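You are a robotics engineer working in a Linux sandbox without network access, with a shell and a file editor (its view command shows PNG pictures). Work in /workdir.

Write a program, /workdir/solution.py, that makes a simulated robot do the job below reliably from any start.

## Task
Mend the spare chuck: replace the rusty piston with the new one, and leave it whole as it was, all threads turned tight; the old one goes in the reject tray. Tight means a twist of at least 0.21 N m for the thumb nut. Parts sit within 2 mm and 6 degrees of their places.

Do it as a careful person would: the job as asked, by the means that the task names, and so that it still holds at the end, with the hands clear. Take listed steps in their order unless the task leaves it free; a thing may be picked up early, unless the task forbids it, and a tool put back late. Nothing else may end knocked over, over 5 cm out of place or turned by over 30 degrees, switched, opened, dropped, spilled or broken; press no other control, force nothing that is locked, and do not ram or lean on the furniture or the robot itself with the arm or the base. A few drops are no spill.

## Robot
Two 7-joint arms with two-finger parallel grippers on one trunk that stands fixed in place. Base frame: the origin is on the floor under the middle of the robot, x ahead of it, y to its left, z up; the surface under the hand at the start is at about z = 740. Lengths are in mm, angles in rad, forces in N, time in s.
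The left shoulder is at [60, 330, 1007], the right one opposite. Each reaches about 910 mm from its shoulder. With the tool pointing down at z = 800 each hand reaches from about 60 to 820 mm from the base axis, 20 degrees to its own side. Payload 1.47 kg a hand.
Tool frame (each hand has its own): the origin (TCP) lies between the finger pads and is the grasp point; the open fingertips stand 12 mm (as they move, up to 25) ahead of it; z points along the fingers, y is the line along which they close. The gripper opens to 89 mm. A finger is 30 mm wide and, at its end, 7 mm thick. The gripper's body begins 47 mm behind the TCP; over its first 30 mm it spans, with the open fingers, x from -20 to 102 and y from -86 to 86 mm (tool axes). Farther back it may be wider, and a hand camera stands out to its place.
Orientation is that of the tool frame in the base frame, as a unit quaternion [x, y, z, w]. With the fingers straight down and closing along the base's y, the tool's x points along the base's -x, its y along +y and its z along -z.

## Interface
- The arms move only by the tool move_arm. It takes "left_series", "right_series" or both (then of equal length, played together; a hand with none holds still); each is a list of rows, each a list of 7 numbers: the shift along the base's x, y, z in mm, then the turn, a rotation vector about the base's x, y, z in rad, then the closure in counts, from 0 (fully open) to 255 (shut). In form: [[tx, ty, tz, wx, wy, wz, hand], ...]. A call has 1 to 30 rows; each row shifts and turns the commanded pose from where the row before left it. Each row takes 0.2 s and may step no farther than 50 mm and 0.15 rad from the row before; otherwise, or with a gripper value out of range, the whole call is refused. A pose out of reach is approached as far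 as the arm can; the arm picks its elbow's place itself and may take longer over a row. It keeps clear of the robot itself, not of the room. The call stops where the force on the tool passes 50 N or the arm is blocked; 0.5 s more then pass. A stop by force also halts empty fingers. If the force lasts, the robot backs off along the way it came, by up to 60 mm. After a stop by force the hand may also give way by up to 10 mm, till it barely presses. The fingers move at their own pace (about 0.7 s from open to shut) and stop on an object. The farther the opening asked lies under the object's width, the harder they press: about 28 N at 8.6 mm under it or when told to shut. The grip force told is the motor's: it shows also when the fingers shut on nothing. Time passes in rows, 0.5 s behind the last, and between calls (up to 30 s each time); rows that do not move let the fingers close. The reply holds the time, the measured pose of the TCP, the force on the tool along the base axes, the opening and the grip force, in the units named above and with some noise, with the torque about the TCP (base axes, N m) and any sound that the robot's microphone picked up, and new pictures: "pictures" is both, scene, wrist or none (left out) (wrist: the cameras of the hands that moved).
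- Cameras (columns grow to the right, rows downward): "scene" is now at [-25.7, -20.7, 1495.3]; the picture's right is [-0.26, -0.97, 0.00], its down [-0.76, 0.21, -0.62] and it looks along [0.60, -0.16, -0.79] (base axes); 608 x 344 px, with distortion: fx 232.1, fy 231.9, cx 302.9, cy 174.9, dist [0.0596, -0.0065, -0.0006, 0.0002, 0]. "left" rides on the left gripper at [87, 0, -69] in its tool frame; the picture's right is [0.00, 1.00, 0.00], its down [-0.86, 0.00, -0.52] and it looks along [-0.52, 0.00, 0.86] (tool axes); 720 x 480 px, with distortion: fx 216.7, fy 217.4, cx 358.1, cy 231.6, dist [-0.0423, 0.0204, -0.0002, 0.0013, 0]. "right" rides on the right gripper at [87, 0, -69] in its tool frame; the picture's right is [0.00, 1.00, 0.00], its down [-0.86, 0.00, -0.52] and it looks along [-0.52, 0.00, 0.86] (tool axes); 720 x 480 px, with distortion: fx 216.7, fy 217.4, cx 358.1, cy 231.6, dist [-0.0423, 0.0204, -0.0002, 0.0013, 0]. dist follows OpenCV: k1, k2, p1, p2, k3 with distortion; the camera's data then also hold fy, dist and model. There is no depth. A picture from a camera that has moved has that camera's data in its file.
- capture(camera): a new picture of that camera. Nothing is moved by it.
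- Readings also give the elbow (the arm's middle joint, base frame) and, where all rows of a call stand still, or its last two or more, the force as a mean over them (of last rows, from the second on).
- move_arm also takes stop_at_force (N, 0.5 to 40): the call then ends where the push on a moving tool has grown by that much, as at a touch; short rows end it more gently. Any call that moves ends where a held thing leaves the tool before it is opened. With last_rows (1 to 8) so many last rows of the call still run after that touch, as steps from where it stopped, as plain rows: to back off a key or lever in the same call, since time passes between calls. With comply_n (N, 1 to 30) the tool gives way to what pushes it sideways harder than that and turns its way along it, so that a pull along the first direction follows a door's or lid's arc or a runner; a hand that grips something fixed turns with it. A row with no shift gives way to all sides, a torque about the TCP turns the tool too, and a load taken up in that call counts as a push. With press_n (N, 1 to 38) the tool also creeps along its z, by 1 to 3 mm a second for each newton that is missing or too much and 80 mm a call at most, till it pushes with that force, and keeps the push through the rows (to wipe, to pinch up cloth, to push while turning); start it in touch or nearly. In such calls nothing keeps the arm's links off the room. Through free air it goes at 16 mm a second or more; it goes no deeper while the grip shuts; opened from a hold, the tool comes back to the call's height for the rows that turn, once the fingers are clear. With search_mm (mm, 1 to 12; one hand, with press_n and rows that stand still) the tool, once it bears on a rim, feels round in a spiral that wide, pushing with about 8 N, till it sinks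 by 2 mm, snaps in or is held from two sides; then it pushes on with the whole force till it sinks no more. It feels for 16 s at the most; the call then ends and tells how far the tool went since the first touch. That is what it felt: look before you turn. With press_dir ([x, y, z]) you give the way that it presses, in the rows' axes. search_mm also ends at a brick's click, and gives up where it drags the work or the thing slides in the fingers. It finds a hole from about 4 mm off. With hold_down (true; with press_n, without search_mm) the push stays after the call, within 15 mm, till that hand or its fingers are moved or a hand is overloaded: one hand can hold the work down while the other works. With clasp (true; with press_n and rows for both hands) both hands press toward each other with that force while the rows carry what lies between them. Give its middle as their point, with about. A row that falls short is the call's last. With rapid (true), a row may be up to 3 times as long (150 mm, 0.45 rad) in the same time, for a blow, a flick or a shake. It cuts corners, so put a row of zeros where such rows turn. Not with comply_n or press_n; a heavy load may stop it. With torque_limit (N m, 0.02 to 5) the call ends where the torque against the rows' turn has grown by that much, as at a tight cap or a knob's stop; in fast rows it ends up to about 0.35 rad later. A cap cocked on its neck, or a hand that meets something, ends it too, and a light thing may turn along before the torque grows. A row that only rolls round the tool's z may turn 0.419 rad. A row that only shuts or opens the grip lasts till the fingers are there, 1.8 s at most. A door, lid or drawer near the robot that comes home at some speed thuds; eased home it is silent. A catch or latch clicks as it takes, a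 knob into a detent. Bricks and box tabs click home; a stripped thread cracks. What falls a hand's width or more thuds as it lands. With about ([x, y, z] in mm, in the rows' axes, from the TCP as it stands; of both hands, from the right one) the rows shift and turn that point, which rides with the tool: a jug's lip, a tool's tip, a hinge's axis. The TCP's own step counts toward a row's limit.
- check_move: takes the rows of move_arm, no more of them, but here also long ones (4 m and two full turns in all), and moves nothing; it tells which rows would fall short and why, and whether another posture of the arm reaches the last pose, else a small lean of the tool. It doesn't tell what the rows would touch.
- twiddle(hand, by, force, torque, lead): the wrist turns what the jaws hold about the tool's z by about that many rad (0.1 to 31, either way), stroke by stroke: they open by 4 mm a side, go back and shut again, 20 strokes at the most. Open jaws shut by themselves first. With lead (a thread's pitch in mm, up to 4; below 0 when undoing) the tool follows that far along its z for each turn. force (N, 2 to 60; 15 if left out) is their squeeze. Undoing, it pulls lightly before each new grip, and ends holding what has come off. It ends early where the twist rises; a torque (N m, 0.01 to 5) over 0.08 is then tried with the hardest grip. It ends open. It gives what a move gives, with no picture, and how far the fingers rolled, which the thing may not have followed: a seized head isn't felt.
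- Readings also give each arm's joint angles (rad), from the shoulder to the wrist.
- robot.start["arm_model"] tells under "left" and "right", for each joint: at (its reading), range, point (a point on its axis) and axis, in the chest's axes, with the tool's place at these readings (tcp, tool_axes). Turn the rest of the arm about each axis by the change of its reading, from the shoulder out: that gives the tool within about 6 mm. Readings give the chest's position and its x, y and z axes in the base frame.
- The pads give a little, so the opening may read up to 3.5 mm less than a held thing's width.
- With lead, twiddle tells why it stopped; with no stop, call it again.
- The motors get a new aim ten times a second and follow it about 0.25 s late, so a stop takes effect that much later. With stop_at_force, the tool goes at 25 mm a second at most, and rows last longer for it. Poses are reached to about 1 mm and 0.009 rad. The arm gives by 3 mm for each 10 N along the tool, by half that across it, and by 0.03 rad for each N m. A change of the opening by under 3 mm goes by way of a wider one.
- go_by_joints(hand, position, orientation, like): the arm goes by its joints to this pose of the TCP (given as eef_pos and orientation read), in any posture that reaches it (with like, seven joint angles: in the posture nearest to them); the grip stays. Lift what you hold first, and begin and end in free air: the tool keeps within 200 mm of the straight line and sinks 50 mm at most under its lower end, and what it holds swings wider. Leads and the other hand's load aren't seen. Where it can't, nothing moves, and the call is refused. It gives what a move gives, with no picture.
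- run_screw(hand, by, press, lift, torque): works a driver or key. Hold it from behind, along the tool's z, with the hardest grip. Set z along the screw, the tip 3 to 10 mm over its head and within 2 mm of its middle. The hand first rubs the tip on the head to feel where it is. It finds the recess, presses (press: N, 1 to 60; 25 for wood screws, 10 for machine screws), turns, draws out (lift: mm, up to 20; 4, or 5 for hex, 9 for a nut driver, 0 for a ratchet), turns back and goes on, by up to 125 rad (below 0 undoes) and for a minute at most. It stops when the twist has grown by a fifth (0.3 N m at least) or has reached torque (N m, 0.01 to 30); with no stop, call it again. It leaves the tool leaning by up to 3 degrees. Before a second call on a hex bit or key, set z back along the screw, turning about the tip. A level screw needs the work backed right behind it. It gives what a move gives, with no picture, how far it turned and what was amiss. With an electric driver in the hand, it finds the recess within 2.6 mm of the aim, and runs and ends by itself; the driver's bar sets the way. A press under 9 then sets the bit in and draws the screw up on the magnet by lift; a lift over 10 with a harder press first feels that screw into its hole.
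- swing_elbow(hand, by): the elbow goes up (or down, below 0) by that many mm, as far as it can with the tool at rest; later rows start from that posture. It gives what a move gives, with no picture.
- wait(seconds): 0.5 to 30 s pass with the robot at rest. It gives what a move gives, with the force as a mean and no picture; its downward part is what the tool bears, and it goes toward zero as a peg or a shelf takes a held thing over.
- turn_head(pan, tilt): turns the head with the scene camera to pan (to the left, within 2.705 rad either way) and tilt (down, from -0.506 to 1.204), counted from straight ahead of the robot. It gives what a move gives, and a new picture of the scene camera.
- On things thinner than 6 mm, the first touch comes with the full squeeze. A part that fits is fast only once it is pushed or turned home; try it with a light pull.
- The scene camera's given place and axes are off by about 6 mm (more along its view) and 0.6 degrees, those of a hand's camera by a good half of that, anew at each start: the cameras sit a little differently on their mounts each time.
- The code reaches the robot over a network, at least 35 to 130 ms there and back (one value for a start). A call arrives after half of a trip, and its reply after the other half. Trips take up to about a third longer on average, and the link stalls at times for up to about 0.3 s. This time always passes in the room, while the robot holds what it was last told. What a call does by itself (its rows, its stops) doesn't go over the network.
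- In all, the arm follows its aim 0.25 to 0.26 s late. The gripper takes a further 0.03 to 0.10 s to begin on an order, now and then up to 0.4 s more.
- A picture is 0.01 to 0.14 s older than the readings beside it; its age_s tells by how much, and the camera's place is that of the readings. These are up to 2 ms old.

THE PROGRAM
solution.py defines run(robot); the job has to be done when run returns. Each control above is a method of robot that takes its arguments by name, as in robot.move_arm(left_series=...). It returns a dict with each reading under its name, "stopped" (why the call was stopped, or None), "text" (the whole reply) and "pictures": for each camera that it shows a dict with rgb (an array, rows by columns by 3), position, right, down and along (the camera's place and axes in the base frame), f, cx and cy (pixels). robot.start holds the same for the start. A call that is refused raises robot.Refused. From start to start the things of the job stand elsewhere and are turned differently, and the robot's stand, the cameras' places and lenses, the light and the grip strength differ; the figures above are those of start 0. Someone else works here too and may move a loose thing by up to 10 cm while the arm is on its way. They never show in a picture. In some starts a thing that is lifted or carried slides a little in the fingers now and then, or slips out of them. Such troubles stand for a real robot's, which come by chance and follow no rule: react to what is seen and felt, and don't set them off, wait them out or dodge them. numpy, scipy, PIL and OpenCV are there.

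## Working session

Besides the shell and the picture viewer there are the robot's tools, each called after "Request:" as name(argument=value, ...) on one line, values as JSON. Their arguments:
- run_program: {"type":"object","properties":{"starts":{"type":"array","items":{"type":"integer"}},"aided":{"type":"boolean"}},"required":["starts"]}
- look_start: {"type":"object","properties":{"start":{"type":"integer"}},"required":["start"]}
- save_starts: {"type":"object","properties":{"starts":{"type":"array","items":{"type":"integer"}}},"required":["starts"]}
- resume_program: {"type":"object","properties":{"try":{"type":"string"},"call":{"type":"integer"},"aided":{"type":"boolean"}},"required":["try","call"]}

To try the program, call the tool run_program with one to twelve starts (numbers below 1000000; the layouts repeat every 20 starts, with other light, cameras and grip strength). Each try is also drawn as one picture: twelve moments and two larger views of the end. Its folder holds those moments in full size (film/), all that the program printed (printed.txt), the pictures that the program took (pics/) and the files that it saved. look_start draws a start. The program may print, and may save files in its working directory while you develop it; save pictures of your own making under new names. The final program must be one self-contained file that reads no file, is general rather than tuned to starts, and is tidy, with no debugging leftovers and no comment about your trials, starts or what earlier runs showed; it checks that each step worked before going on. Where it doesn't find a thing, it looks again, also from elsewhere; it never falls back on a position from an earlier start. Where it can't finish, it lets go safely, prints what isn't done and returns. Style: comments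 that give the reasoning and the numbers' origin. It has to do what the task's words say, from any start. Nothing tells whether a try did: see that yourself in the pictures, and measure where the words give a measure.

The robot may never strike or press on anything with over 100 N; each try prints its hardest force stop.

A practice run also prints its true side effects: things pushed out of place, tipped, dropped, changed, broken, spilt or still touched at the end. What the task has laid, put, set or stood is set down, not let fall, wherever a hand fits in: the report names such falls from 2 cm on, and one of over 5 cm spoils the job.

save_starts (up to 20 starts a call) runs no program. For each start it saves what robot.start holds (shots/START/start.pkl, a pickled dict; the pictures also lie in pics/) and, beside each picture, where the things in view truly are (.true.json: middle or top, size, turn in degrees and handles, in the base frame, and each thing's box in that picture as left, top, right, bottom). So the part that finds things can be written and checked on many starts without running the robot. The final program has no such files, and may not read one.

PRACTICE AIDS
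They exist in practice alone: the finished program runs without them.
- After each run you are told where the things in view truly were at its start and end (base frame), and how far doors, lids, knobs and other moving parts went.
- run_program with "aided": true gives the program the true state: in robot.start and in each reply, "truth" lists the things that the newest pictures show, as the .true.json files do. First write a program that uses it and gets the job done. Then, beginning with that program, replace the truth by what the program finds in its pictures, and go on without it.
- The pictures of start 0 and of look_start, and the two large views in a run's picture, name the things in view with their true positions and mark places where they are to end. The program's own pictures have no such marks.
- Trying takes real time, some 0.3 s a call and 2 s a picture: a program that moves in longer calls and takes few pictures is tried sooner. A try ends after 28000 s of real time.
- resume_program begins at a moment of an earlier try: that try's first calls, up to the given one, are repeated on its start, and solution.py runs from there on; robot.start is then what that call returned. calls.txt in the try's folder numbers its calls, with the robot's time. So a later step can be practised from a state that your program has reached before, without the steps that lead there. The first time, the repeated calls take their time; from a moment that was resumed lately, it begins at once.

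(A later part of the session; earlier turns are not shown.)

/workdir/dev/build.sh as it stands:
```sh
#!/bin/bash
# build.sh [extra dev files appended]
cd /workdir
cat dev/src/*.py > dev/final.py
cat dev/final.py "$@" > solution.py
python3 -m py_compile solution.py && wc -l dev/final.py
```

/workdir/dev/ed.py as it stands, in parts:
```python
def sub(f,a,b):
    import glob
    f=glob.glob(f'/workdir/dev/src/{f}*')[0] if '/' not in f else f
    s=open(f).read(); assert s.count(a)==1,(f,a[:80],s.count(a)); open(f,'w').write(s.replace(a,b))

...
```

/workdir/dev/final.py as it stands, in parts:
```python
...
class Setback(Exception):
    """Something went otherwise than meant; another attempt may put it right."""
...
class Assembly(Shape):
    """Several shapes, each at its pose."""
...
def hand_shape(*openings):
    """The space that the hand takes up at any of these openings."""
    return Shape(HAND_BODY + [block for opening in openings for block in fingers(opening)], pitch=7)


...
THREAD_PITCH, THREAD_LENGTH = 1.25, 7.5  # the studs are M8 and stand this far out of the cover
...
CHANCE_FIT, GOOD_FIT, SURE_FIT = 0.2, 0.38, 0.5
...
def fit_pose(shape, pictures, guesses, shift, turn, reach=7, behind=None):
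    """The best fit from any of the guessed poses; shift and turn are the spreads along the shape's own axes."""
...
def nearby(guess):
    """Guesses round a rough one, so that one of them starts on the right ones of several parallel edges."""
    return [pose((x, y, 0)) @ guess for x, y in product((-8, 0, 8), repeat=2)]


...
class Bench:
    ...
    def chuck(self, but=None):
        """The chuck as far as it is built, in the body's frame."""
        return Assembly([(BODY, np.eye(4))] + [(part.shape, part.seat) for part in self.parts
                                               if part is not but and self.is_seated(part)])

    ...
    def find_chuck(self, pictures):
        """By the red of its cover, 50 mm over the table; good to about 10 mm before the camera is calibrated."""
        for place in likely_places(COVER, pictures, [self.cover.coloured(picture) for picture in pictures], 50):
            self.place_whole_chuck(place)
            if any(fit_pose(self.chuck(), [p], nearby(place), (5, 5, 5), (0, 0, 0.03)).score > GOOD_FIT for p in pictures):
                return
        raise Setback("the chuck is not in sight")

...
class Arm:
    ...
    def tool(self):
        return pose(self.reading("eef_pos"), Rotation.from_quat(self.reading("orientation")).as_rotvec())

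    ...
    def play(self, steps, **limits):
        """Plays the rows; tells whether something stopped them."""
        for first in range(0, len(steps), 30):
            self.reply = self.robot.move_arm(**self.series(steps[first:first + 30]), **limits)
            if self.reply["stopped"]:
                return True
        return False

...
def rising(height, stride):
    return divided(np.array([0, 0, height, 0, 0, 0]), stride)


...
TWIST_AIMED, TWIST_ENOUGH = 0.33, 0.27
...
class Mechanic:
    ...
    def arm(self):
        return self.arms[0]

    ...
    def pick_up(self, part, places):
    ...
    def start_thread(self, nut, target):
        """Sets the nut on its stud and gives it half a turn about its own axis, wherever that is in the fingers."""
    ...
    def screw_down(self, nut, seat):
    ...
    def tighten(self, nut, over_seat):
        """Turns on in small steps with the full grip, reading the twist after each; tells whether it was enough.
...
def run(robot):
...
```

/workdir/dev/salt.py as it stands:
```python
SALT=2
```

```bash
cd /workdir && sed -n 940,1470p solution.py
```

```text
CORNER_HOLDS = list(product((0, 8, -8, 12, -12), (3, 2)))
# With the tool leaning farther than this, the wrist comes near the table.
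MOST_LEAN = 1.1


def turned_about(part, at):
    """The poses that the part can't be told apart in."""
    return [at @ spin(yaw) for yaw in np.arange(0, 2 * np.pi, np.pi / 18 if part.shape.is_round else np.pi)]


def tipped_at(part, place, tilt):
    """A nut on its rim is lower than the fingers are wide, so what lies is let go up to 10 mm over the table."""
    return [raised(resting(part.shape, at, (0, way, 0)), 10 * (tilt > 1))
            for at in turned_about(part, place) for way in {tilt, -tilt}]


def grips(part, holds, best_lean):
    """Tool poses in the part's frame: near the best lean first, deep before shallow, central before off-centre."""
    def drawback(way):
        lean, (aside, depth) = way
        return 20 * abs(abs(lean) - best_lean) + abs(aside) - depth / 2
    handle, itself = part.handle, Assembly([(part.shape, np.eye(4))])
    hand = hand_shape(handle.loose_opening)
    for lean, (aside, depth) in sorted(product(np.arange(-31, 32) / 10, holds), key=drawback):
        grip = handle.pose @ pose(turn=(0, lean, 0)) @ DOWN @ pose((aside, 0, depth - tip_length(handle.width)))
        if gap(hand, grip, itself) > 2:
            yield grip


def handiest(bench, arm, part, poses, grip, most_lean=MOST_LEAN):
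    """Of these poses of the part, the one where the arm best holds it by this grip, or None."""
    def drawback(at):
        """The first pose's place is the preferred one, and fingers that met something try another way round."""
        blocked = sum(abs(at[:3, 1] @ across) > 0.9 for across in part.blocked_ways)
        return arm.awkwardness(at @ grip, most_lean) + norm((at - poses[0])[:2, 3]) / 50 + blocked
    hand, others = part.handle.hand, bench.others(part)
    for at in sorted(poses, key=drawback):
        if drawback(at) < np.inf and bench.has_room(hand, at @ grip, others, 1.5) and arm.reaches(at @ grip):
            return at
    return None


def choose_grip(bench, arms, part, places):
    """An arm, the part's pose turned to suit it, and a grip by which the part gets to one of the places.

    Where there is none, the grip at least serves to stand the part before the chuck, in both arms' reach.
    """
    choices = [(part.handles[0], places, part.most_lean)]
    if not bench.is_on_stud(part):
        parking = bench.parking_place(part)
        choices += [(handle, tipped_at(part, parking, tilt), MOST_LEAN)
                    for handle in part.handles for tilt in part.set_down_tilts]
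    starts = turned_about(part, part.pose)
    for holds, (handle, ends, most_lean), arm in product((FIRM_HOLDS, CORNER_HOLDS), choices, arms):
        part.handle = handle
        # The tool best leans as far one way at the start as the other way at the end.
        for grip in grips(part, holds, (tilt_of(starts[0]) + tilt_of(ends[0])) / 2):
            if all(min(arm.awkwardness(at @ grip, most_lean) for at in poses) < np.inf for poses in (starts, ends)):
                start = handiest(bench, arm, part, starts, grip, most_lean)
                if start is not None and handiest(bench, arm, part, ends, grip, most_lean) is not None:
                    return arm, start, grip
    part.lost = True
    raise Setback(f"no hand can get at the {part.name}")


# ---------------------------------------------------------------------------
# The work
# ---------------------------------------------------------------------------

# Heights of the TCP over the table. At NEAR the fingertips pass over the chuck (69 mm) with a finger's
# breadth to spare; from FAR the hand camera sees most of the table.
NEAR, FAR = 112, 240
# Parts are carried just over the tallest loose thing (47 mm), so that one that slips doesn't fall far.
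CARRY = 55
# The task asks for 0.21 N m. The torque reading scatters by 0.025, and the pads slip at about 0.4.
TWIST_AIMED, TWIST_ENOUGH = 0.33, 0.27
STROKE_LEAD = THREAD_PITCH * WRIST_END / np.pi

Step = namedtuple("Step", "name do")


class Mechanic:
    """Does the steps with one arm at a time; the other stands aside."""

    def __init__(self, robot):
        self.robot, self.bench = robot, Bench()
        self.arms, self.calibrated = [Arm(robot, "left"), Arm(robot, "right")], None
        self.head_pans = chain([None], cycle((0, 0.5, -0.5)))
        # The parts that the hand has put where they belong, and whether the whole has been looked over since.
        self.placed, self.inspected = set(), False
        # The part being carried, the grip chosen for it, and its pose in the tool frame as last seen.
        self.held = self.chosen_grip = self.in_hand = None

    @property
    def arm(self):
        return self.arms[0]

    # Moving

    def travel(self, target):
        """Up, across and down, clearing everything by 15 mm: a part may slide about that far and still be held."""
        arm, here = self.arm, self.arm.tool
        load = Assembly([(hand_shape(arm.opening), np.eye(4))] + ([(self.held.shape, self.in_hand)] if self.held else []))
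        others = self.bench.others(self.held)
        hang = max(tool[2, 3] - carried(tool, load.rims)[:, 2].min() for tool in (here, target))
        for z in TABLE + CARRY + hang + np.arange(0, 250, 5):
            start, end = (raised(tool, max(z - tool[2, 3], 0)) for tool in (here, target))
            if all(self.bench.has_room(load, tool, others, 15) for tool in arm.way(start, end, 12)):
                break
        else:
            raise Setback("there is no free way for the hand")
        stride = 20 if self.held else 40
        climb = [raised(here, h) for h in np.arange(0, start[2, 3] - here[2, 3], stride)[1:]] + [start]
        descent = [raised(end, -h) for h in np.arange(0, end[2, 3] - target[2, 3], stride)] + [target]
        arrived = arm.follow(climb + arm.way(start, end, stride) + descent)
        self.check_hold()
        if not arrived:
            raise Setback("the hand did not get where it was sent")

    def square_up(self):
        """The elbow drifts sideways over many moves, till a shoulder joint is at its end; this sets it on top again."""
        arm = self.arm
        if abs(arm.reading("joint angles")[2]) > 0.7:
            # High over the table and 0.5 rad inward from the shoulder, with the third and fifth joints at 0.
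            self.travel(arm.pointing_down(arm.shoulder + (420, -230 * arm.outward, 0), np.clip(arm.wrist, -2, 2)))
            arm.reply = self.robot.go_by_joints(hand=arm.side, position=arm.reading("eef_pos"),
                                                orientation=arm.reading("orientation"),
                                                like=[0.5, 0, 0, 1.9, 0, 1.2, arm.reading("joint angles")[6]])

    def lower(self, target, stride):
        """Goes down till something bears, slowly for the last 5 mm; tells how far over the target that was."""
        before, height = np.inf, self.arm.tool[2, 3] - target[2, 3]
        # A jolt can stop the hand in free air, so a stop far over the target counts only if it comes twice.
        while before - height > 1.5:
            # 5 N is twice the heaviest part's weight, and more than a part that fits rubs on its way in.
            self.arm.play(rising(min(5 - height, 0), stride) + rising(-min(height, 5) - 10, 1.2), stop_at_force=5)
            self.check_hold()
            before, height = height, self.arm.tool[2, 3] - target[2, 3]
            if height < 2:
                break
        return height

    def withdraw(self):
        """Lets go of whatever is between the fingers, rises clear of it, and opens wide for the camera."""
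        arm = self.arm
        if arm.reading("grip_force") > 3:
            arm.set_fingers(arm.opening + 14)
        self.held = None
        arm.play(rising(max(TABLE + NEAR - arm.tool[2, 3], 0), 15))
        arm.set_fingers(FULLY_OPEN)

    def check_hold(self):
        """A grip gone slack is given time to close; the pads give by 3.5 mm at most, so more means they are empty."""
        if self.held and self.arm.reading("grip_force") < 15:
            self.arm.play([STILL] * 4)
            if self.arm.opening < self.held.handle.width - 5 and self.arm.reading("grip_force") < 5:
                part, self.held = self.held, None
                part.pose, part.lost = self.arm.tool @ self.in_hand, True
                raise Setback(f"the {part.name} slipped out of the fingers")

    # Looking

    def look_around(self):
        """Pictures of the table: the first time those at hand, later one by the head with the arms aside."""
        start, pan = self.robot.start, next(self.head_pans)
        if pan is None:
            return [Picture(data, opening=start.get(f"{name}_opening")) for name, data in start["pictures"].items()]
        for arm in self.arms:
            arm.stand_aside()
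        return [Picture(self.robot.turn_head(pan=pan, tilt=0.9)["pictures"]["scene"])]

    def view(self, point, height, wrist):
        tool = self.arm.pointing_down(np.r_[point[:2], TABLE + height], wrist)
        # Nearer to the other hand, the robot's guard against hitting itself may hold both arms fast.
        while norm((tool - self.arms[1].tool)[:2, 3]) < 300:
            tool = self.arm.pointing_down(tool[:3, 3] + (0, 20 * self.arm.outward, 0), wrist)
        while not self.bench.has_room(hand_shape(FULLY_OPEN), tool, self.bench.others(), 15):
            tool = self.arm.pointing_down(tool[:3, 3] + (-10, 0, 5), wrist)
        self.travel(tool)
        return self.arm.look()

    def overview(self, point):
        """Three pictures from before the point, far enough apart to see past the fingers and the chuck."""
        return [self.view(point + (-70, y * self.arm.outward, 0), FAR, self.arm.camera_near) for y in (130, -130, 0)]

    def circle(self, points):
        """Close pictures from over these points, each from another side."""
        wrists = np.linspace(1, -1, len(points)) * np.copysign(2.2, self.arm.wrist)
        return [self.view(point, NEAR + 8, wrist) for point, wrist in zip(points, wrists)]

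    def calibrate_camera(self, overview):
        """Also brings all known poses into line with this arm's own readings."""
        bench = self.bench
        close = self.circle(carried(bench.body.pose, [(50, 0, 0), (-50, 0, 0)] * 2))
        mount, fit = calibrate(bench.chuck(), overview[-1:] + close, bench.body.pose)
        if fit.score < GOOD_FIT:
            raise Setback("the close pictures of the chuck don't agree")
        self.calibrated, self.arm.mount, change = self.arm, mount, fit.pose @ inv(bench.body.pose)
        for thing in bench.known():
            thing.is_at(change @ thing.pose)
        for picture in overview:
            picture.set_mount(mount)

    def survey(self):
        bench = self.bench
        bench.find_chuck(self.look_around())
        self.arms.sort(key=lambda arm: norm(bench.body.pose[:3, 3] - arm.shoulder))
        self.arms[1].stand_aside()
        self.square_up()
        pictures = self.overview(bench.body.pose[:3, 3])
        bench.find_chuck(pictures)
        self.calibrate_camera(pictures)
        for thing in (bench.tray, bench.new):
            bench.measure(thing, pictures, bench.sightings(thing, pictures))
        bench.map_clutter(pictures)

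    def look_at(self, thing):
        seated = thing in self.bench.parts and self.bench.is_seated(thing)
        if seated and thing.shape is PISTON:
            return  # Little of it shows in the bore, which holds it to 1 mm; it is checked by touch alone.
        # In the chuck a part has little play, and a wide reach would only catch its neighbours' edges.
        if not self.bench.measure(thing, [self.arm.look()], [thing.pose], reach=3 if seated else 7):
            raise Setback(f"the {thing.name} is not where it was expected")

    def search(self, thing):
        """Looks from afar for where the thing may be, then closely from three sides for how it lies there."""
        bench = self.bench
        last = bench.body.pose if thing.pose is None else thing.pose
        for shift in [(0, 0, 0), (-120, 200, 0), (-120, -200, 0)]:
            pictures = self.overview(last[:3, 3] + shift)
            places = bench.sightings(thing, pictures)[:4] + [on_table(last)]
            # A thing that fell or was moved is seldom far from where it last was.
            for place in sorted(places, key=lambda at: norm((at - last)[:2, 3]) > 130):
                if bench.recognise(thing, self.circle([place[:3, 3]] * 3), place):
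                    bench.map_clutter(pictures)
                    return
        raise Setback(f"the {thing.name} is nowhere to be seen")

    def look_in_hand(self, picture):
        """Notes how far the part has slid down between the pads; tells whether it still shows as it should.

        One picture tells distance poorly, so the part is taken to slide straight down, as its weight draws it.
        """
        self.check_hold()
        part, tool = self.held, self.arm.tool
        fits = [fit_pose(part.shape, [picture], [raised(tool @ self.in_hand, -drop)], (0, 1, 1), (0, 0, 0), 3,
                         self.bench.others(part)) for drop in (0, 2.5, 5, 7.5, 10)]
        # Edges behind the part can feign a slide, so of fits that are about as good the least slide counts.
        fit = next(fit for fit in fits if fit.score >= 0.7 * max(fits, key=lambda other: other.score).score)
        if fit.score > GOOD_FIT:
            self.in_hand = inv(tool) @ fit.pose
        return fit.score > GOOD_FIT

    # Picking up and putting down

    def pick_up(self, part, places):
        bench = self.bench
        arm, part.pose, grip = choose_grip(bench, self.arms, part, places)
        if arm is not self.arm:
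            self.arm.stand_aside()
            self.arms.reverse()
        self.square_up()
        if arm is not self.calibrated:
            self.calibrate_camera(self.overview(bench.body.pose[:3, 3]))
        target = part.pose @ grip
        self.travel(raised(target, max(TABLE + NEAR - target[2, 3], 35)))
        self.look_at(part)
        target = part.pose @ grip
        arm.set_fingers(part.handle.loose_opening)
        arm.follow([raised(target, arm.tool[2, 3] - target[2, 3])])
        if all(arm.play(rising(target[2, 3] - arm.tool[2, 3], 5), stop_at_force=5)
               and arm.tool[2, 3] > target[2, 3] + 3 for _ in range(2)):
            part.lost = True
            part.blocked_ways.append(target[:3, 1])
            raise Setback(f"the fingers met something over the {part.name}")
        arm.settle(target)
        self.grip(part)
        # It still rests on its support, which fixes its height: now one picture tells how it is held.
        fit = bench.refit(part, [arm.look()], [part.pose], reach=3)
        self.chosen_grip, self.in_hand = grip, inv(arm.tool) @ fit.pose
        self.placed, self.inspected = self.placed - {part}, False
        if bench.is_on_stud(part):
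            self.unscrew(part)
        self.held, part.blocked_ways = part, []
        # From the chuck it is drawn off slowly, with a feel for any snag.
        clear = TABLE + part.entry + 3 - (arm.tool @ self.in_hand)[2, 3]
        if bench.is_on_chuck(part) and arm.play(rising(max(clear, 12), 4), stop_at_force=20):
            self.check_hold()
            self.held, part.lost = None, True
            raise Setback(f"the {part.name} sticks")

    def grip(self, part, squeeze=12):
        """The force grows with the mm asked under the part's width; with the pads' give, 12 make the full 28 N."""
        self.arm.set_fingers(part.handle.width - squeeze)
        if abs(self.arm.opening - part.handle.width) > 4:
            part.lost = True
            raise Setback(f"the fingers did not close on the {part.name}")

    def carry_over(self, places, height, most_lean):
        """Holds the part over the handiest of the places, and gives that place."""
        place = handiest(self.bench, self.arm, self.held, places, self.chosen_grip, most_lean)
        if place is None:
            raise Setback(f"the {self.held.name} needs another grip")
        self.travel(raised(place, TABLE + height - place[2, 3]) @ inv(self.in_hand))
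        return place

    def set_down(self, place):
        # A part that has shifted in the fingers in some unknown way may touch down early.
        leeway = 7 if self.look_in_hand(self.arm.look()) else 30
        if self.lower(place @ inv(self.in_hand), 5) > leeway:
            self.bench.bare[norm(MAP - place[:2, 3], axis=2) < 40] = False
            raise Setback(f"something is in the way under the {self.held.name}")

    def let_go(self, part, place):
        part.is_at(place)
        self.withdraw()
        if tilt_of(place) > 0.01:
            part.lost = True
            raise Setback(f"the {part.name} could not be set down quite upright")
        self.look_at(part)

    def park(self):
        part = self.held
        parking = self.bench.parking_place(part)
        for tilt in part.set_down_tilts:
            places = tipped_at(part, parking, tilt)
            if handiest(self.bench, self.arm, part, places, self.chosen_grip) is not None:
                break
        place = self.carry_over(places, CARRY, MOST_LEAN)
        self.set_down(place)
        self.let_go(part, place)

    def line_up(self, places):
        """Holds the part just over its seat; gives the seat and the tool's pose with the part on it."""
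        bench, part = self.bench, self.held
        seat = self.carry_over(places if part.handle is part.handles[0] else [], part.entry + 12, part.most_lean)
        over_seat, picture = self.arm.tool, self.arm.look()
        if not self.look_in_hand(picture):
            # Steel before steel shows few edges, so the part gets a second look over the table.
            self.travel(pose((-120, 0, 0)) @ over_seat)
            if not self.look_in_hand(self.arm.look()):
                raise Setback(f"the {part.name} has shifted in the fingers")
            self.travel(over_seat)
            picture = self.arm.look()
        # The arm's readings are off by up to 1 mm, depending on its posture. Part and chuck are measured
        # in the same picture, so that this drops out.
        fit = fit_pose(bench.chuck(part), [picture], [bench.body.pose], (1, 1, 0), (0, 0, 0.005), 3,
                       Assembly([(part.shape, self.arm.tool @ self.in_hand)]))
        if fit.score > GOOD_FIT:
            seat = fit.pose @ inv(bench.body.pose) @ seat
        target = seat @ inv(self.in_hand)
        self.arm.settle(raised(target, TABLE + part.entry + 3 - seat[2, 3]))
        return seat, target

    def push_home(self, part, target):
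        if self.lower(target, 2) > 3:
            # It bears on a rim, so the arm feels round for the way in.
            self.arm.play([STILL] * 5, press_n=8, search_mm=3, press_dir=[0, 0, -1])
            if self.lower(target, 2) > 3:
                if part is not self.bench.new:
                    # What is under it may have been knocked askew, and is looked at afresh.
                    self.bench.build[self.bench.build.index(part) - 1].lost = True
                raise Setback(f"the {part.name} does not go home")

    # The nuts

    def regrip(self, nut, wrist, over_seat, squeeze=12):
        """Lets go, winds the wrist back and grips again, at the height that the nut has got to."""
        height = TABLE + nut.seat[2, 3] + over_seat + self.chosen_grip[2, 3]
        self.arm.set_fingers(nut.handle.width + 10)
        self.arm.roll_to(wrist, height - self.arm.tool[2, 3])
        self.grip(nut, squeeze)

    def comes_off(self):
        """Pulls lightly. The arm gives 3 mm for 10 N, so a nut on its thread stops it well within 7 mm."""
        return not self.arm.play(rising(7, 1), stop_at_force=5)

    def unscrew(self, nut):
        """Nearly a whole turn a stroke, the hand rising with the thread; ends holding the nut."""
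        over_seat = self.bench.off_seat(nut)[1]
        while over_seat < THREAD_LENGTH - THREAD_PITCH or not self.comes_off():
            if over_seat > 2 * THREAD_LENGTH:
                nut.lost = True
                raise Setback("a thumb nut does not come off")
            self.regrip(nut, -WRIST_END, np.clip(over_seat, 0, THREAD_LENGTH))
            over_seat += self.arm.roll_to(WRIST_END, STROKE_LEAD) * THREAD_PITCH

    def start_thread(self, nut, target):
        """Sets the nut on its stud and gives it half a turn about its own axis, wherever that is in the fingers."""
        arm = self.arm
        self.lower(raised(target, THREAD_LENGTH), 1.2)
        arm.play(divided(-np.r_[UP * THREAD_PITCH / 2, UP * np.pi], 1, 0.14), torque_limit=0.2,
                 about=(arm.tool[:3, :3] @ self.in_hand[:3, 3]).tolist())
        loose = self.comes_off()
        self.check_hold()
        if loose:
            raise Setback("the thumb nut did not take the thread")

    def screw_down(self, nut, seat):
        arm = self.arm
        self.held, nut.pose, nut.lost = None, seat, True
        over_seat = THREAD_LENGTH - THREAD_PITCH / 2
        arm.set_fingers(nut.handle.width + 10)
        arm.settle(pose(seat[:3, 3] + UP * (over_seat + self.chosen_grip[2, 3])) @ spin(yaw_of(arm.tool @ DOWN)) @ DOWN)
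        for _ in range(12):
            # A fast stroke stops 0.35 rad late; a light grip slips then and spares the thread.
            self.regrip(nut, WRIST_END, max(over_seat, 0), squeeze=6)
            over_seat -= arm.roll_to(-WRIST_END, -np.clip(over_seat, 0, STROKE_LEAD), torque_limit=0.12) * THREAD_PITCH
            if (arm.reply["stopped"] or over_seat < 0) and self.tighten(nut, max(over_seat, 0)):
                if over_seat > THREAD_PITCH:
                    raise Setback("the thumb nut binds before it is down")
                return
        raise Setback("the thumb nut does not get tight")

    def tighten(self, nut, over_seat):
        """Turns on in small steps with the full grip, reading the twist after each; tells whether it was enough.

        The pads get their best purchase every 0.52 rad, which the steps cover three times. The second
        highest reading counts, so that no single stray one decides.
        """
        self.regrip(nut, 1, over_seat)
        twists = [0, 0]
        while sorted(twists)[-2] < TWIST_AIMED and len(twists) < 22:
            self.arm.play(divided(np.r_[0, 0, 0, -0.08 * UP], 1, 0.03))
            twists.append(self.arm.reading("moment")[2])
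        return sorted(twists)[-2] >= TWIST_ENOUGH

    # The steps

    def take_off(self, part):
        self.pick_up(part, turned_about(part, self.bench.parking_place(part)))
        self.park()

    def reject(self):
        part, tray = self.bench.rusty, self.bench.tray
        if self.bench.is_in_tray(part):
            self.placed.add(part)  # It fell in; should no hand get at it to set it down properly, it can stay.
        # Anywhere on the tray's floor that leaves 12 mm to its walls; the middle comes first.
        places = [at for x, y in product((0, -35, 35), (0, -15, 15))
                  for at in turned_about(part, tray.pose @ pose((x, y, TRAY_FLOOR)))]
        self.pick_up(part, places)
        place = self.carry_over(places, CARRY, part.most_lean)
        self.look_at(tray)
        self.set_down(place)
        self.placed.add(part)
        self.let_go(part, place)

    def put_on(self, part):
        bench = self.bench
        places = turned_about(part, bench.body.pose @ part.seat)
        self.pick_up(part, places)
        if part in bench.nuts:
            # The wrist starts wound up far enough for the first half turn.
            seat, target = self.line_up([at for at in places if self.arm.angles(at @ self.chosen_grip)[1] > 0.7])
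            self.start_thread(part, target)
            self.screw_down(part, seat)
        else:
            seat, target = self.line_up(places)
            self.push_home(part, target)
        self.placed.add(part)
        self.let_go(part, seat)

    def inspect(self):
        """A last look at the chuck and into the tray."""
        bench = self.bench
        pictures = self.overview((bench.body.pose + bench.tray.pose)[:3, 3] / 2)
        for thing in (bench.cover, *bench.nuts, bench.tray, bench.rusty):
            bench.measure(thing, pictures, [thing.pose], reach=3)
        self.inspected = True

    def to_do(self):
        """The steps that are left, going by where things are now."""
        bench = self.bench
        if self.calibrated is None:
            return [Step("find the chuck and mend it", self.survey)]
        missing = list(dropwhile(lambda part: part in self.placed and bench.is_seated(part), bench.build))
        steps = [Step(f"take off the {part.name}", partial(self.take_off, part))
                 for part in reversed(missing[1:]) if bench.is_on_chuck(part)]
        if not (bench.rusty in self.placed and bench.is_in_tray(bench.rusty)):
            steps += [Step("put the rusty piston in the reject tray", self.reject)]
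        steps += [Step(f"fit the {part.name}", partial(self.put_on, part)) for part in missing]
        return steps if self.inspected else steps + [Step("check the finished work", self.inspect)]

    # When something went wrong

    def recover(self):
        """Frees the hand: what it still holds is set down on the table."""
        if self.held:
            self.park()
        else:
            self.withdraw()

    def give_up(self):
        with suppress(Setback, self.robot.Refused):
            self.recover()
        if self.held:
            # With no parking place to be had, the part is set on whatever is under it.
            self.arm.play(rising(TABLE - self.arm.tool[2, 3], 5), stop_at_force=5)
        self.withdraw()

    def find_lost_things(self):
        for thing in (self.bench.tray, *self.bench.parts):
            if thing.lost and self.calibrated:
                self.search(thing)



# The job has 12 steps. Righting a part that fell on its head takes about 5 more, with a setback each.
MOST_STEPS, MOST_SETBACKS_IN_A_ROW = 80, 18


def run(robot):
    mechanic, setbacks = Mechanic(robot), 0
    for _ in range(MOST_STEPS):
        try:
            if setbacks:
                mechanic.recover()
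            mechanic.find_lost_things()
            steps = mechanic.to_do()
            if not steps:
                print("The chuck is mended and the rusty piston is in the reject tray.")
                return
            steps[0].do()
            setbacks = 0
        except (Setback, robot.Refused) as setback:
            print(f"Setback: {setback}.")
            setbacks += 1
            if setbacks == MOST_SETBACKS_IN_A_ROW:
                break
    mechanic.give_up()
    print("Not done: " + "; ".join(step.name for step in mechanic.to_do()) + ".")
```

```bash
cd /workdir && cp solution.py dev/solution_batch020.py && cat dev/ed.py && awk 'length>120{print FILENAME": "FNR": "length}' dev/src/*.py && for f in dev/src/*.py; do echo "$f head=[$(head -c 3 $f | xxd -p)] tail=[$(tail -c 4 $f | xxd -p)]"; done
```

```text
def sub(f,a,b):
    import glob
    f=glob.glob(f'/workdir/dev/src/{f}*')[0] if '/' not in f else f
    s=open(f).read(); assert s.count(a)==1,(f,a[:80],s.count(a)); open(f,'w').write(s.replace(a,b))

def between(f,a,b,new):
    import glob
    f=glob.glob(f'/workdir/dev/src/{f}*')[0]; s=open(f).read(); i=s.index(a); j=s.index(b,i); open(f,'w').write(s[:i]+new+s[j:])
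dev/src/30_bench.py: 204: 123
dev/src/60_mechanic.py: 38: 122
dev/src/00_head.py head=[] tail=[]
dev/src/10_geometry.py head=[] tail=[]
dev/src/15_hand.py head=[] tail=[]
dev/src/18_things.py head=[] tail=[]
dev/src/20_picture.py head=[] tail=[]
dev/src/30_bench.py head=[] tail=[]
dev/src/40_arm.py head=[] tail=[]
dev/src/50_grasp.py head=[] tail=[]
dev/src/60_mechanic.py head=[] tail=[]
dev/src/70_run.py head=[] tail=[]bash: xxd: command not found
bash: xxd: command not found
bash: xxd: command not found
bash: xxd: command not found
bash: xxd: command not found
bash: xxd: command not found
bash: xxd: command not found
bash: xxd: command not found
bash: xxd: command not found
bash: xxd: command not found
bash: xxd: command not found
bash: xxd: command not found
bash: xxd: command not found
bash: xxd: command not found
bash: xxd: command not found
bash: xxd: command not found
bash: xxd: command not found
bash: xxd: command not found
bash: xxd: command not found
bash: xxd: command not found
```

```bash
cd /workdir && cat > dev/unused.py <<'E'
import ast,sys,collections
src=open('dev/final.py').read(); t=ast.parse(src)
defs=set(); uses=collections.Counter()
for n in ast.walk(t):
    if isinstance(n,(ast.FunctionDef,ast.ClassDef)): defs.add(n.name)
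    elif isinstance(n,ast.Name):
        (uses.update([n.id]) if isinstance(n.ctx,ast.Load) else defs.add(n.id))
    elif isinstance(n,ast.Attribute):
        (uses.update([n.attr]) if isinstance(n.ctx,ast.Load) else defs.add(n.attr))
    elif isinstance(n,ast.alias): defs.add(n.asname or n.name)
print('unused',[d for d in defs if not uses[d] and not d.startswith('_')])
import builtins
args={a.arg for n in ast.walk(t) if isinstance(n,ast.arguments) for a in n.args+n.kwonlyargs+[x for x in (n.vararg,n.kwarg) if x]}
print('undefined',{n.id for n in ast.walk(t) if isinstance(n,ast.Name) and n.id not in defs|args and not hasattr(builtins,n.id)})
for f in ast.walk(t):
    if isinstance(f,ast.FunctionDef):
        st={n.id for n in ast.walk(f) if isinstance(n,ast.Name) and isinstance(n.ctx,ast.Store)}|{a.arg for a in f.args.args}
        ld={n.id for n in ast.walk(f) if isinstance(n,ast.Name) and isinstance(n.ctx,ast.Load)}
        u=[s for s in st-ld if s not in('_','self')]
        if u: print(f.name,u)
E
python3 dev/unused.py
```

```text
unused ['run']
undefined {'setback'}
uprights ['eye']
start_thread ['nut']
```

```bash
cd /workdir && python3 - <<'E'
import sys,glob; sys.path.insert(0,'dev')
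from ed import *
sub('30_', '''            if any(fit_pose(self.chuck(), [p], nearby(place), (5, 5, 5), (0, 0, 0.03)).score > GOOD_FIT for p in pictures):
                return
''','''            fits = (fit_pose(self.chuck(), [picture], nearby(place), (5, 5, 5), (0, 0, 0.03)) for picture in pictures)
            if any(fit.score > GOOD_FIT for fit in fits):
                return
''')
sub('60_','''        load = Assembly([(hand_shape(arm.opening), np.eye(4))] + ([(self.held.shape, self.in_hand)] if self.held else []))
        others = self.bench.others(self.held)
''','''        held = [(self.held.shape, self.in_hand)] if self.held else []
        load, others = Assembly([(hand_shape(arm.opening), np.eye(4)), *held]), self.bench.others(self.held)
''')
sub('60_','''        if all(arm.play(rising(target[2, 3] - arm.tool[2, 3], 5), stop_at_force=5)
''','''        # The fingers come down by touch, too; here as well a stop counts only if it comes twice.
        if all(arm.play(rising(target[2, 3] - arm.tool[2, 3], 5), stop_at_force=5)
''')
sub('60_','def start_thread(self, nut, target):','def start_thread(self, target):')
sub('60_','self.start_thread(part, target)','self.start_thread(target)')
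sub('60_','''            if (arm.reply["stopped"] or over_seat < 0) and self.tighten(nut, max(over_seat, 0)):
                if over_seat > THREAD_PITCH:
                    raise Setback("the thumb nut binds before it is down")
                return
''','''            twist = self.tighten(nut, max(over_seat, 0)) if arm.reply["stopped"] or over_seat < 0 else 0
            if twist >= TWIST_ENOUGH:
                if over_seat > THREAD_PITCH:
                    raise Setback("the thumb nut binds before it is down")
                print(f"A thumb nut is turned tight with {twist:.2f} N m.")
                return
''')
sub('60_','reading the twist after each; tells whether it was enough.','reading the twist after each; gives the twist reached.')
sub('60_','return sorted(twists)[-2] >= TWIST_ENOUGH','return sorted(twists)[-2]')
sub('60_','''    def screw_down(self, nut, seat):
''','''    def screw_down(self, nut, seat):
        """Strokes about the stud's own axis, the hand sinking with the thread; six turns take seven of them."""
''')
sub('60_','''    def pick_up(self, part, places):
''','''    def pick_up(self, part, places):
        """Takes the part, by an arm and a grip that can bring it to one of these places."""
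''')
sub('70_','''def run(robot):
''','''def run(robot):
    """Does the first step that is left, again and again; so a setback only changes what is left."""
''')
fs=sorted(glob.glob('dev/src/*.py'))
for i,f in enumerate(fs):
    s=open(f).read().strip('\n')
    open(f,'w').write(('\n\n' if i else '')+s+'\n')
E
echo "SALT=3" > dev/salt.py
dev/build.sh dev/dbg.py dev/salt.py dev/drop.py; diff dev/solution_batch020.py dev/final.py; awk 'length>120' dev/final.py; python3 dev/unused.py
```

```text
1478 dev/final.py
11a12
> 
507a509
> 
711c713,714
<             if any(fit_pose(self.chuck(), [p], nearby(place), (5, 5, 5), (0, 0, 0.03)).score > GOOD_FIT for p in pictures):
---
>             fits = (fit_pose(self.chuck(), [picture], nearby(place), (5, 5, 5), (0, 0, 0.03)) for picture in pictures)
>             if any(fit.score > GOOD_FIT for fit in fits):
1042,1043c1045,1046
<         load = Assembly([(hand_shape(arm.opening), np.eye(4))] + ([(self.held.shape, self.in_hand)] if self.held else []))
<         others = self.bench.others(self.held)
---
>         held = [(self.held.shape, self.in_hand)] if self.held else []
>         load, others = Assembly([(hand_shape(arm.opening), np.eye(4)), *held]), self.bench.others(self.held)
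1195a1199
>         """Takes the part, by an arm and a grip that can bring it to one of these places."""
1209a1214
>         # The fingers come down by touch, too; here as well a stop counts only if it comes twice.
1327c1332
<     def start_thread(self, nut, target):
---
>     def start_thread(self, target):
1338a1344
>         """Strokes about the stud's own axis, the hand sinking with the thread; six turns take seven of them."""
1348c1354,1355
<             if (arm.reply["stopped"] or over_seat < 0) and self.tighten(nut, max(over_seat, 0)):
---
>             twist = self.tighten(nut, max(over_seat, 0)) if arm.reply["stopped"] or over_seat < 0 else 0
>             if twist >= TWIST_ENOUGH:
1350a1358
>                 print(f"A thumb nut is turned tight with {twist:.2f} N m.")
1355c1363
<         """Turns on in small steps with the full grip, reading the twist after each; tells whether it was enough.
---
>         """Turns on in small steps with the full grip, reading the twist after each; gives the twist reached.
1365c1373
<         return sorted(twists)[-2] >= TWIST_ENOUGH
---
>         return sorted(twists)[-2]
1394c1402
<             self.start_thread(part, target)
---
>             self.start_thread(target)
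1446d1453
< 
1451a1459
>     """Does the first step that is left, again and again; so a setback only changes what is left."""
unused ['run']
undefined {'setback'}
uprights ['eye']
```

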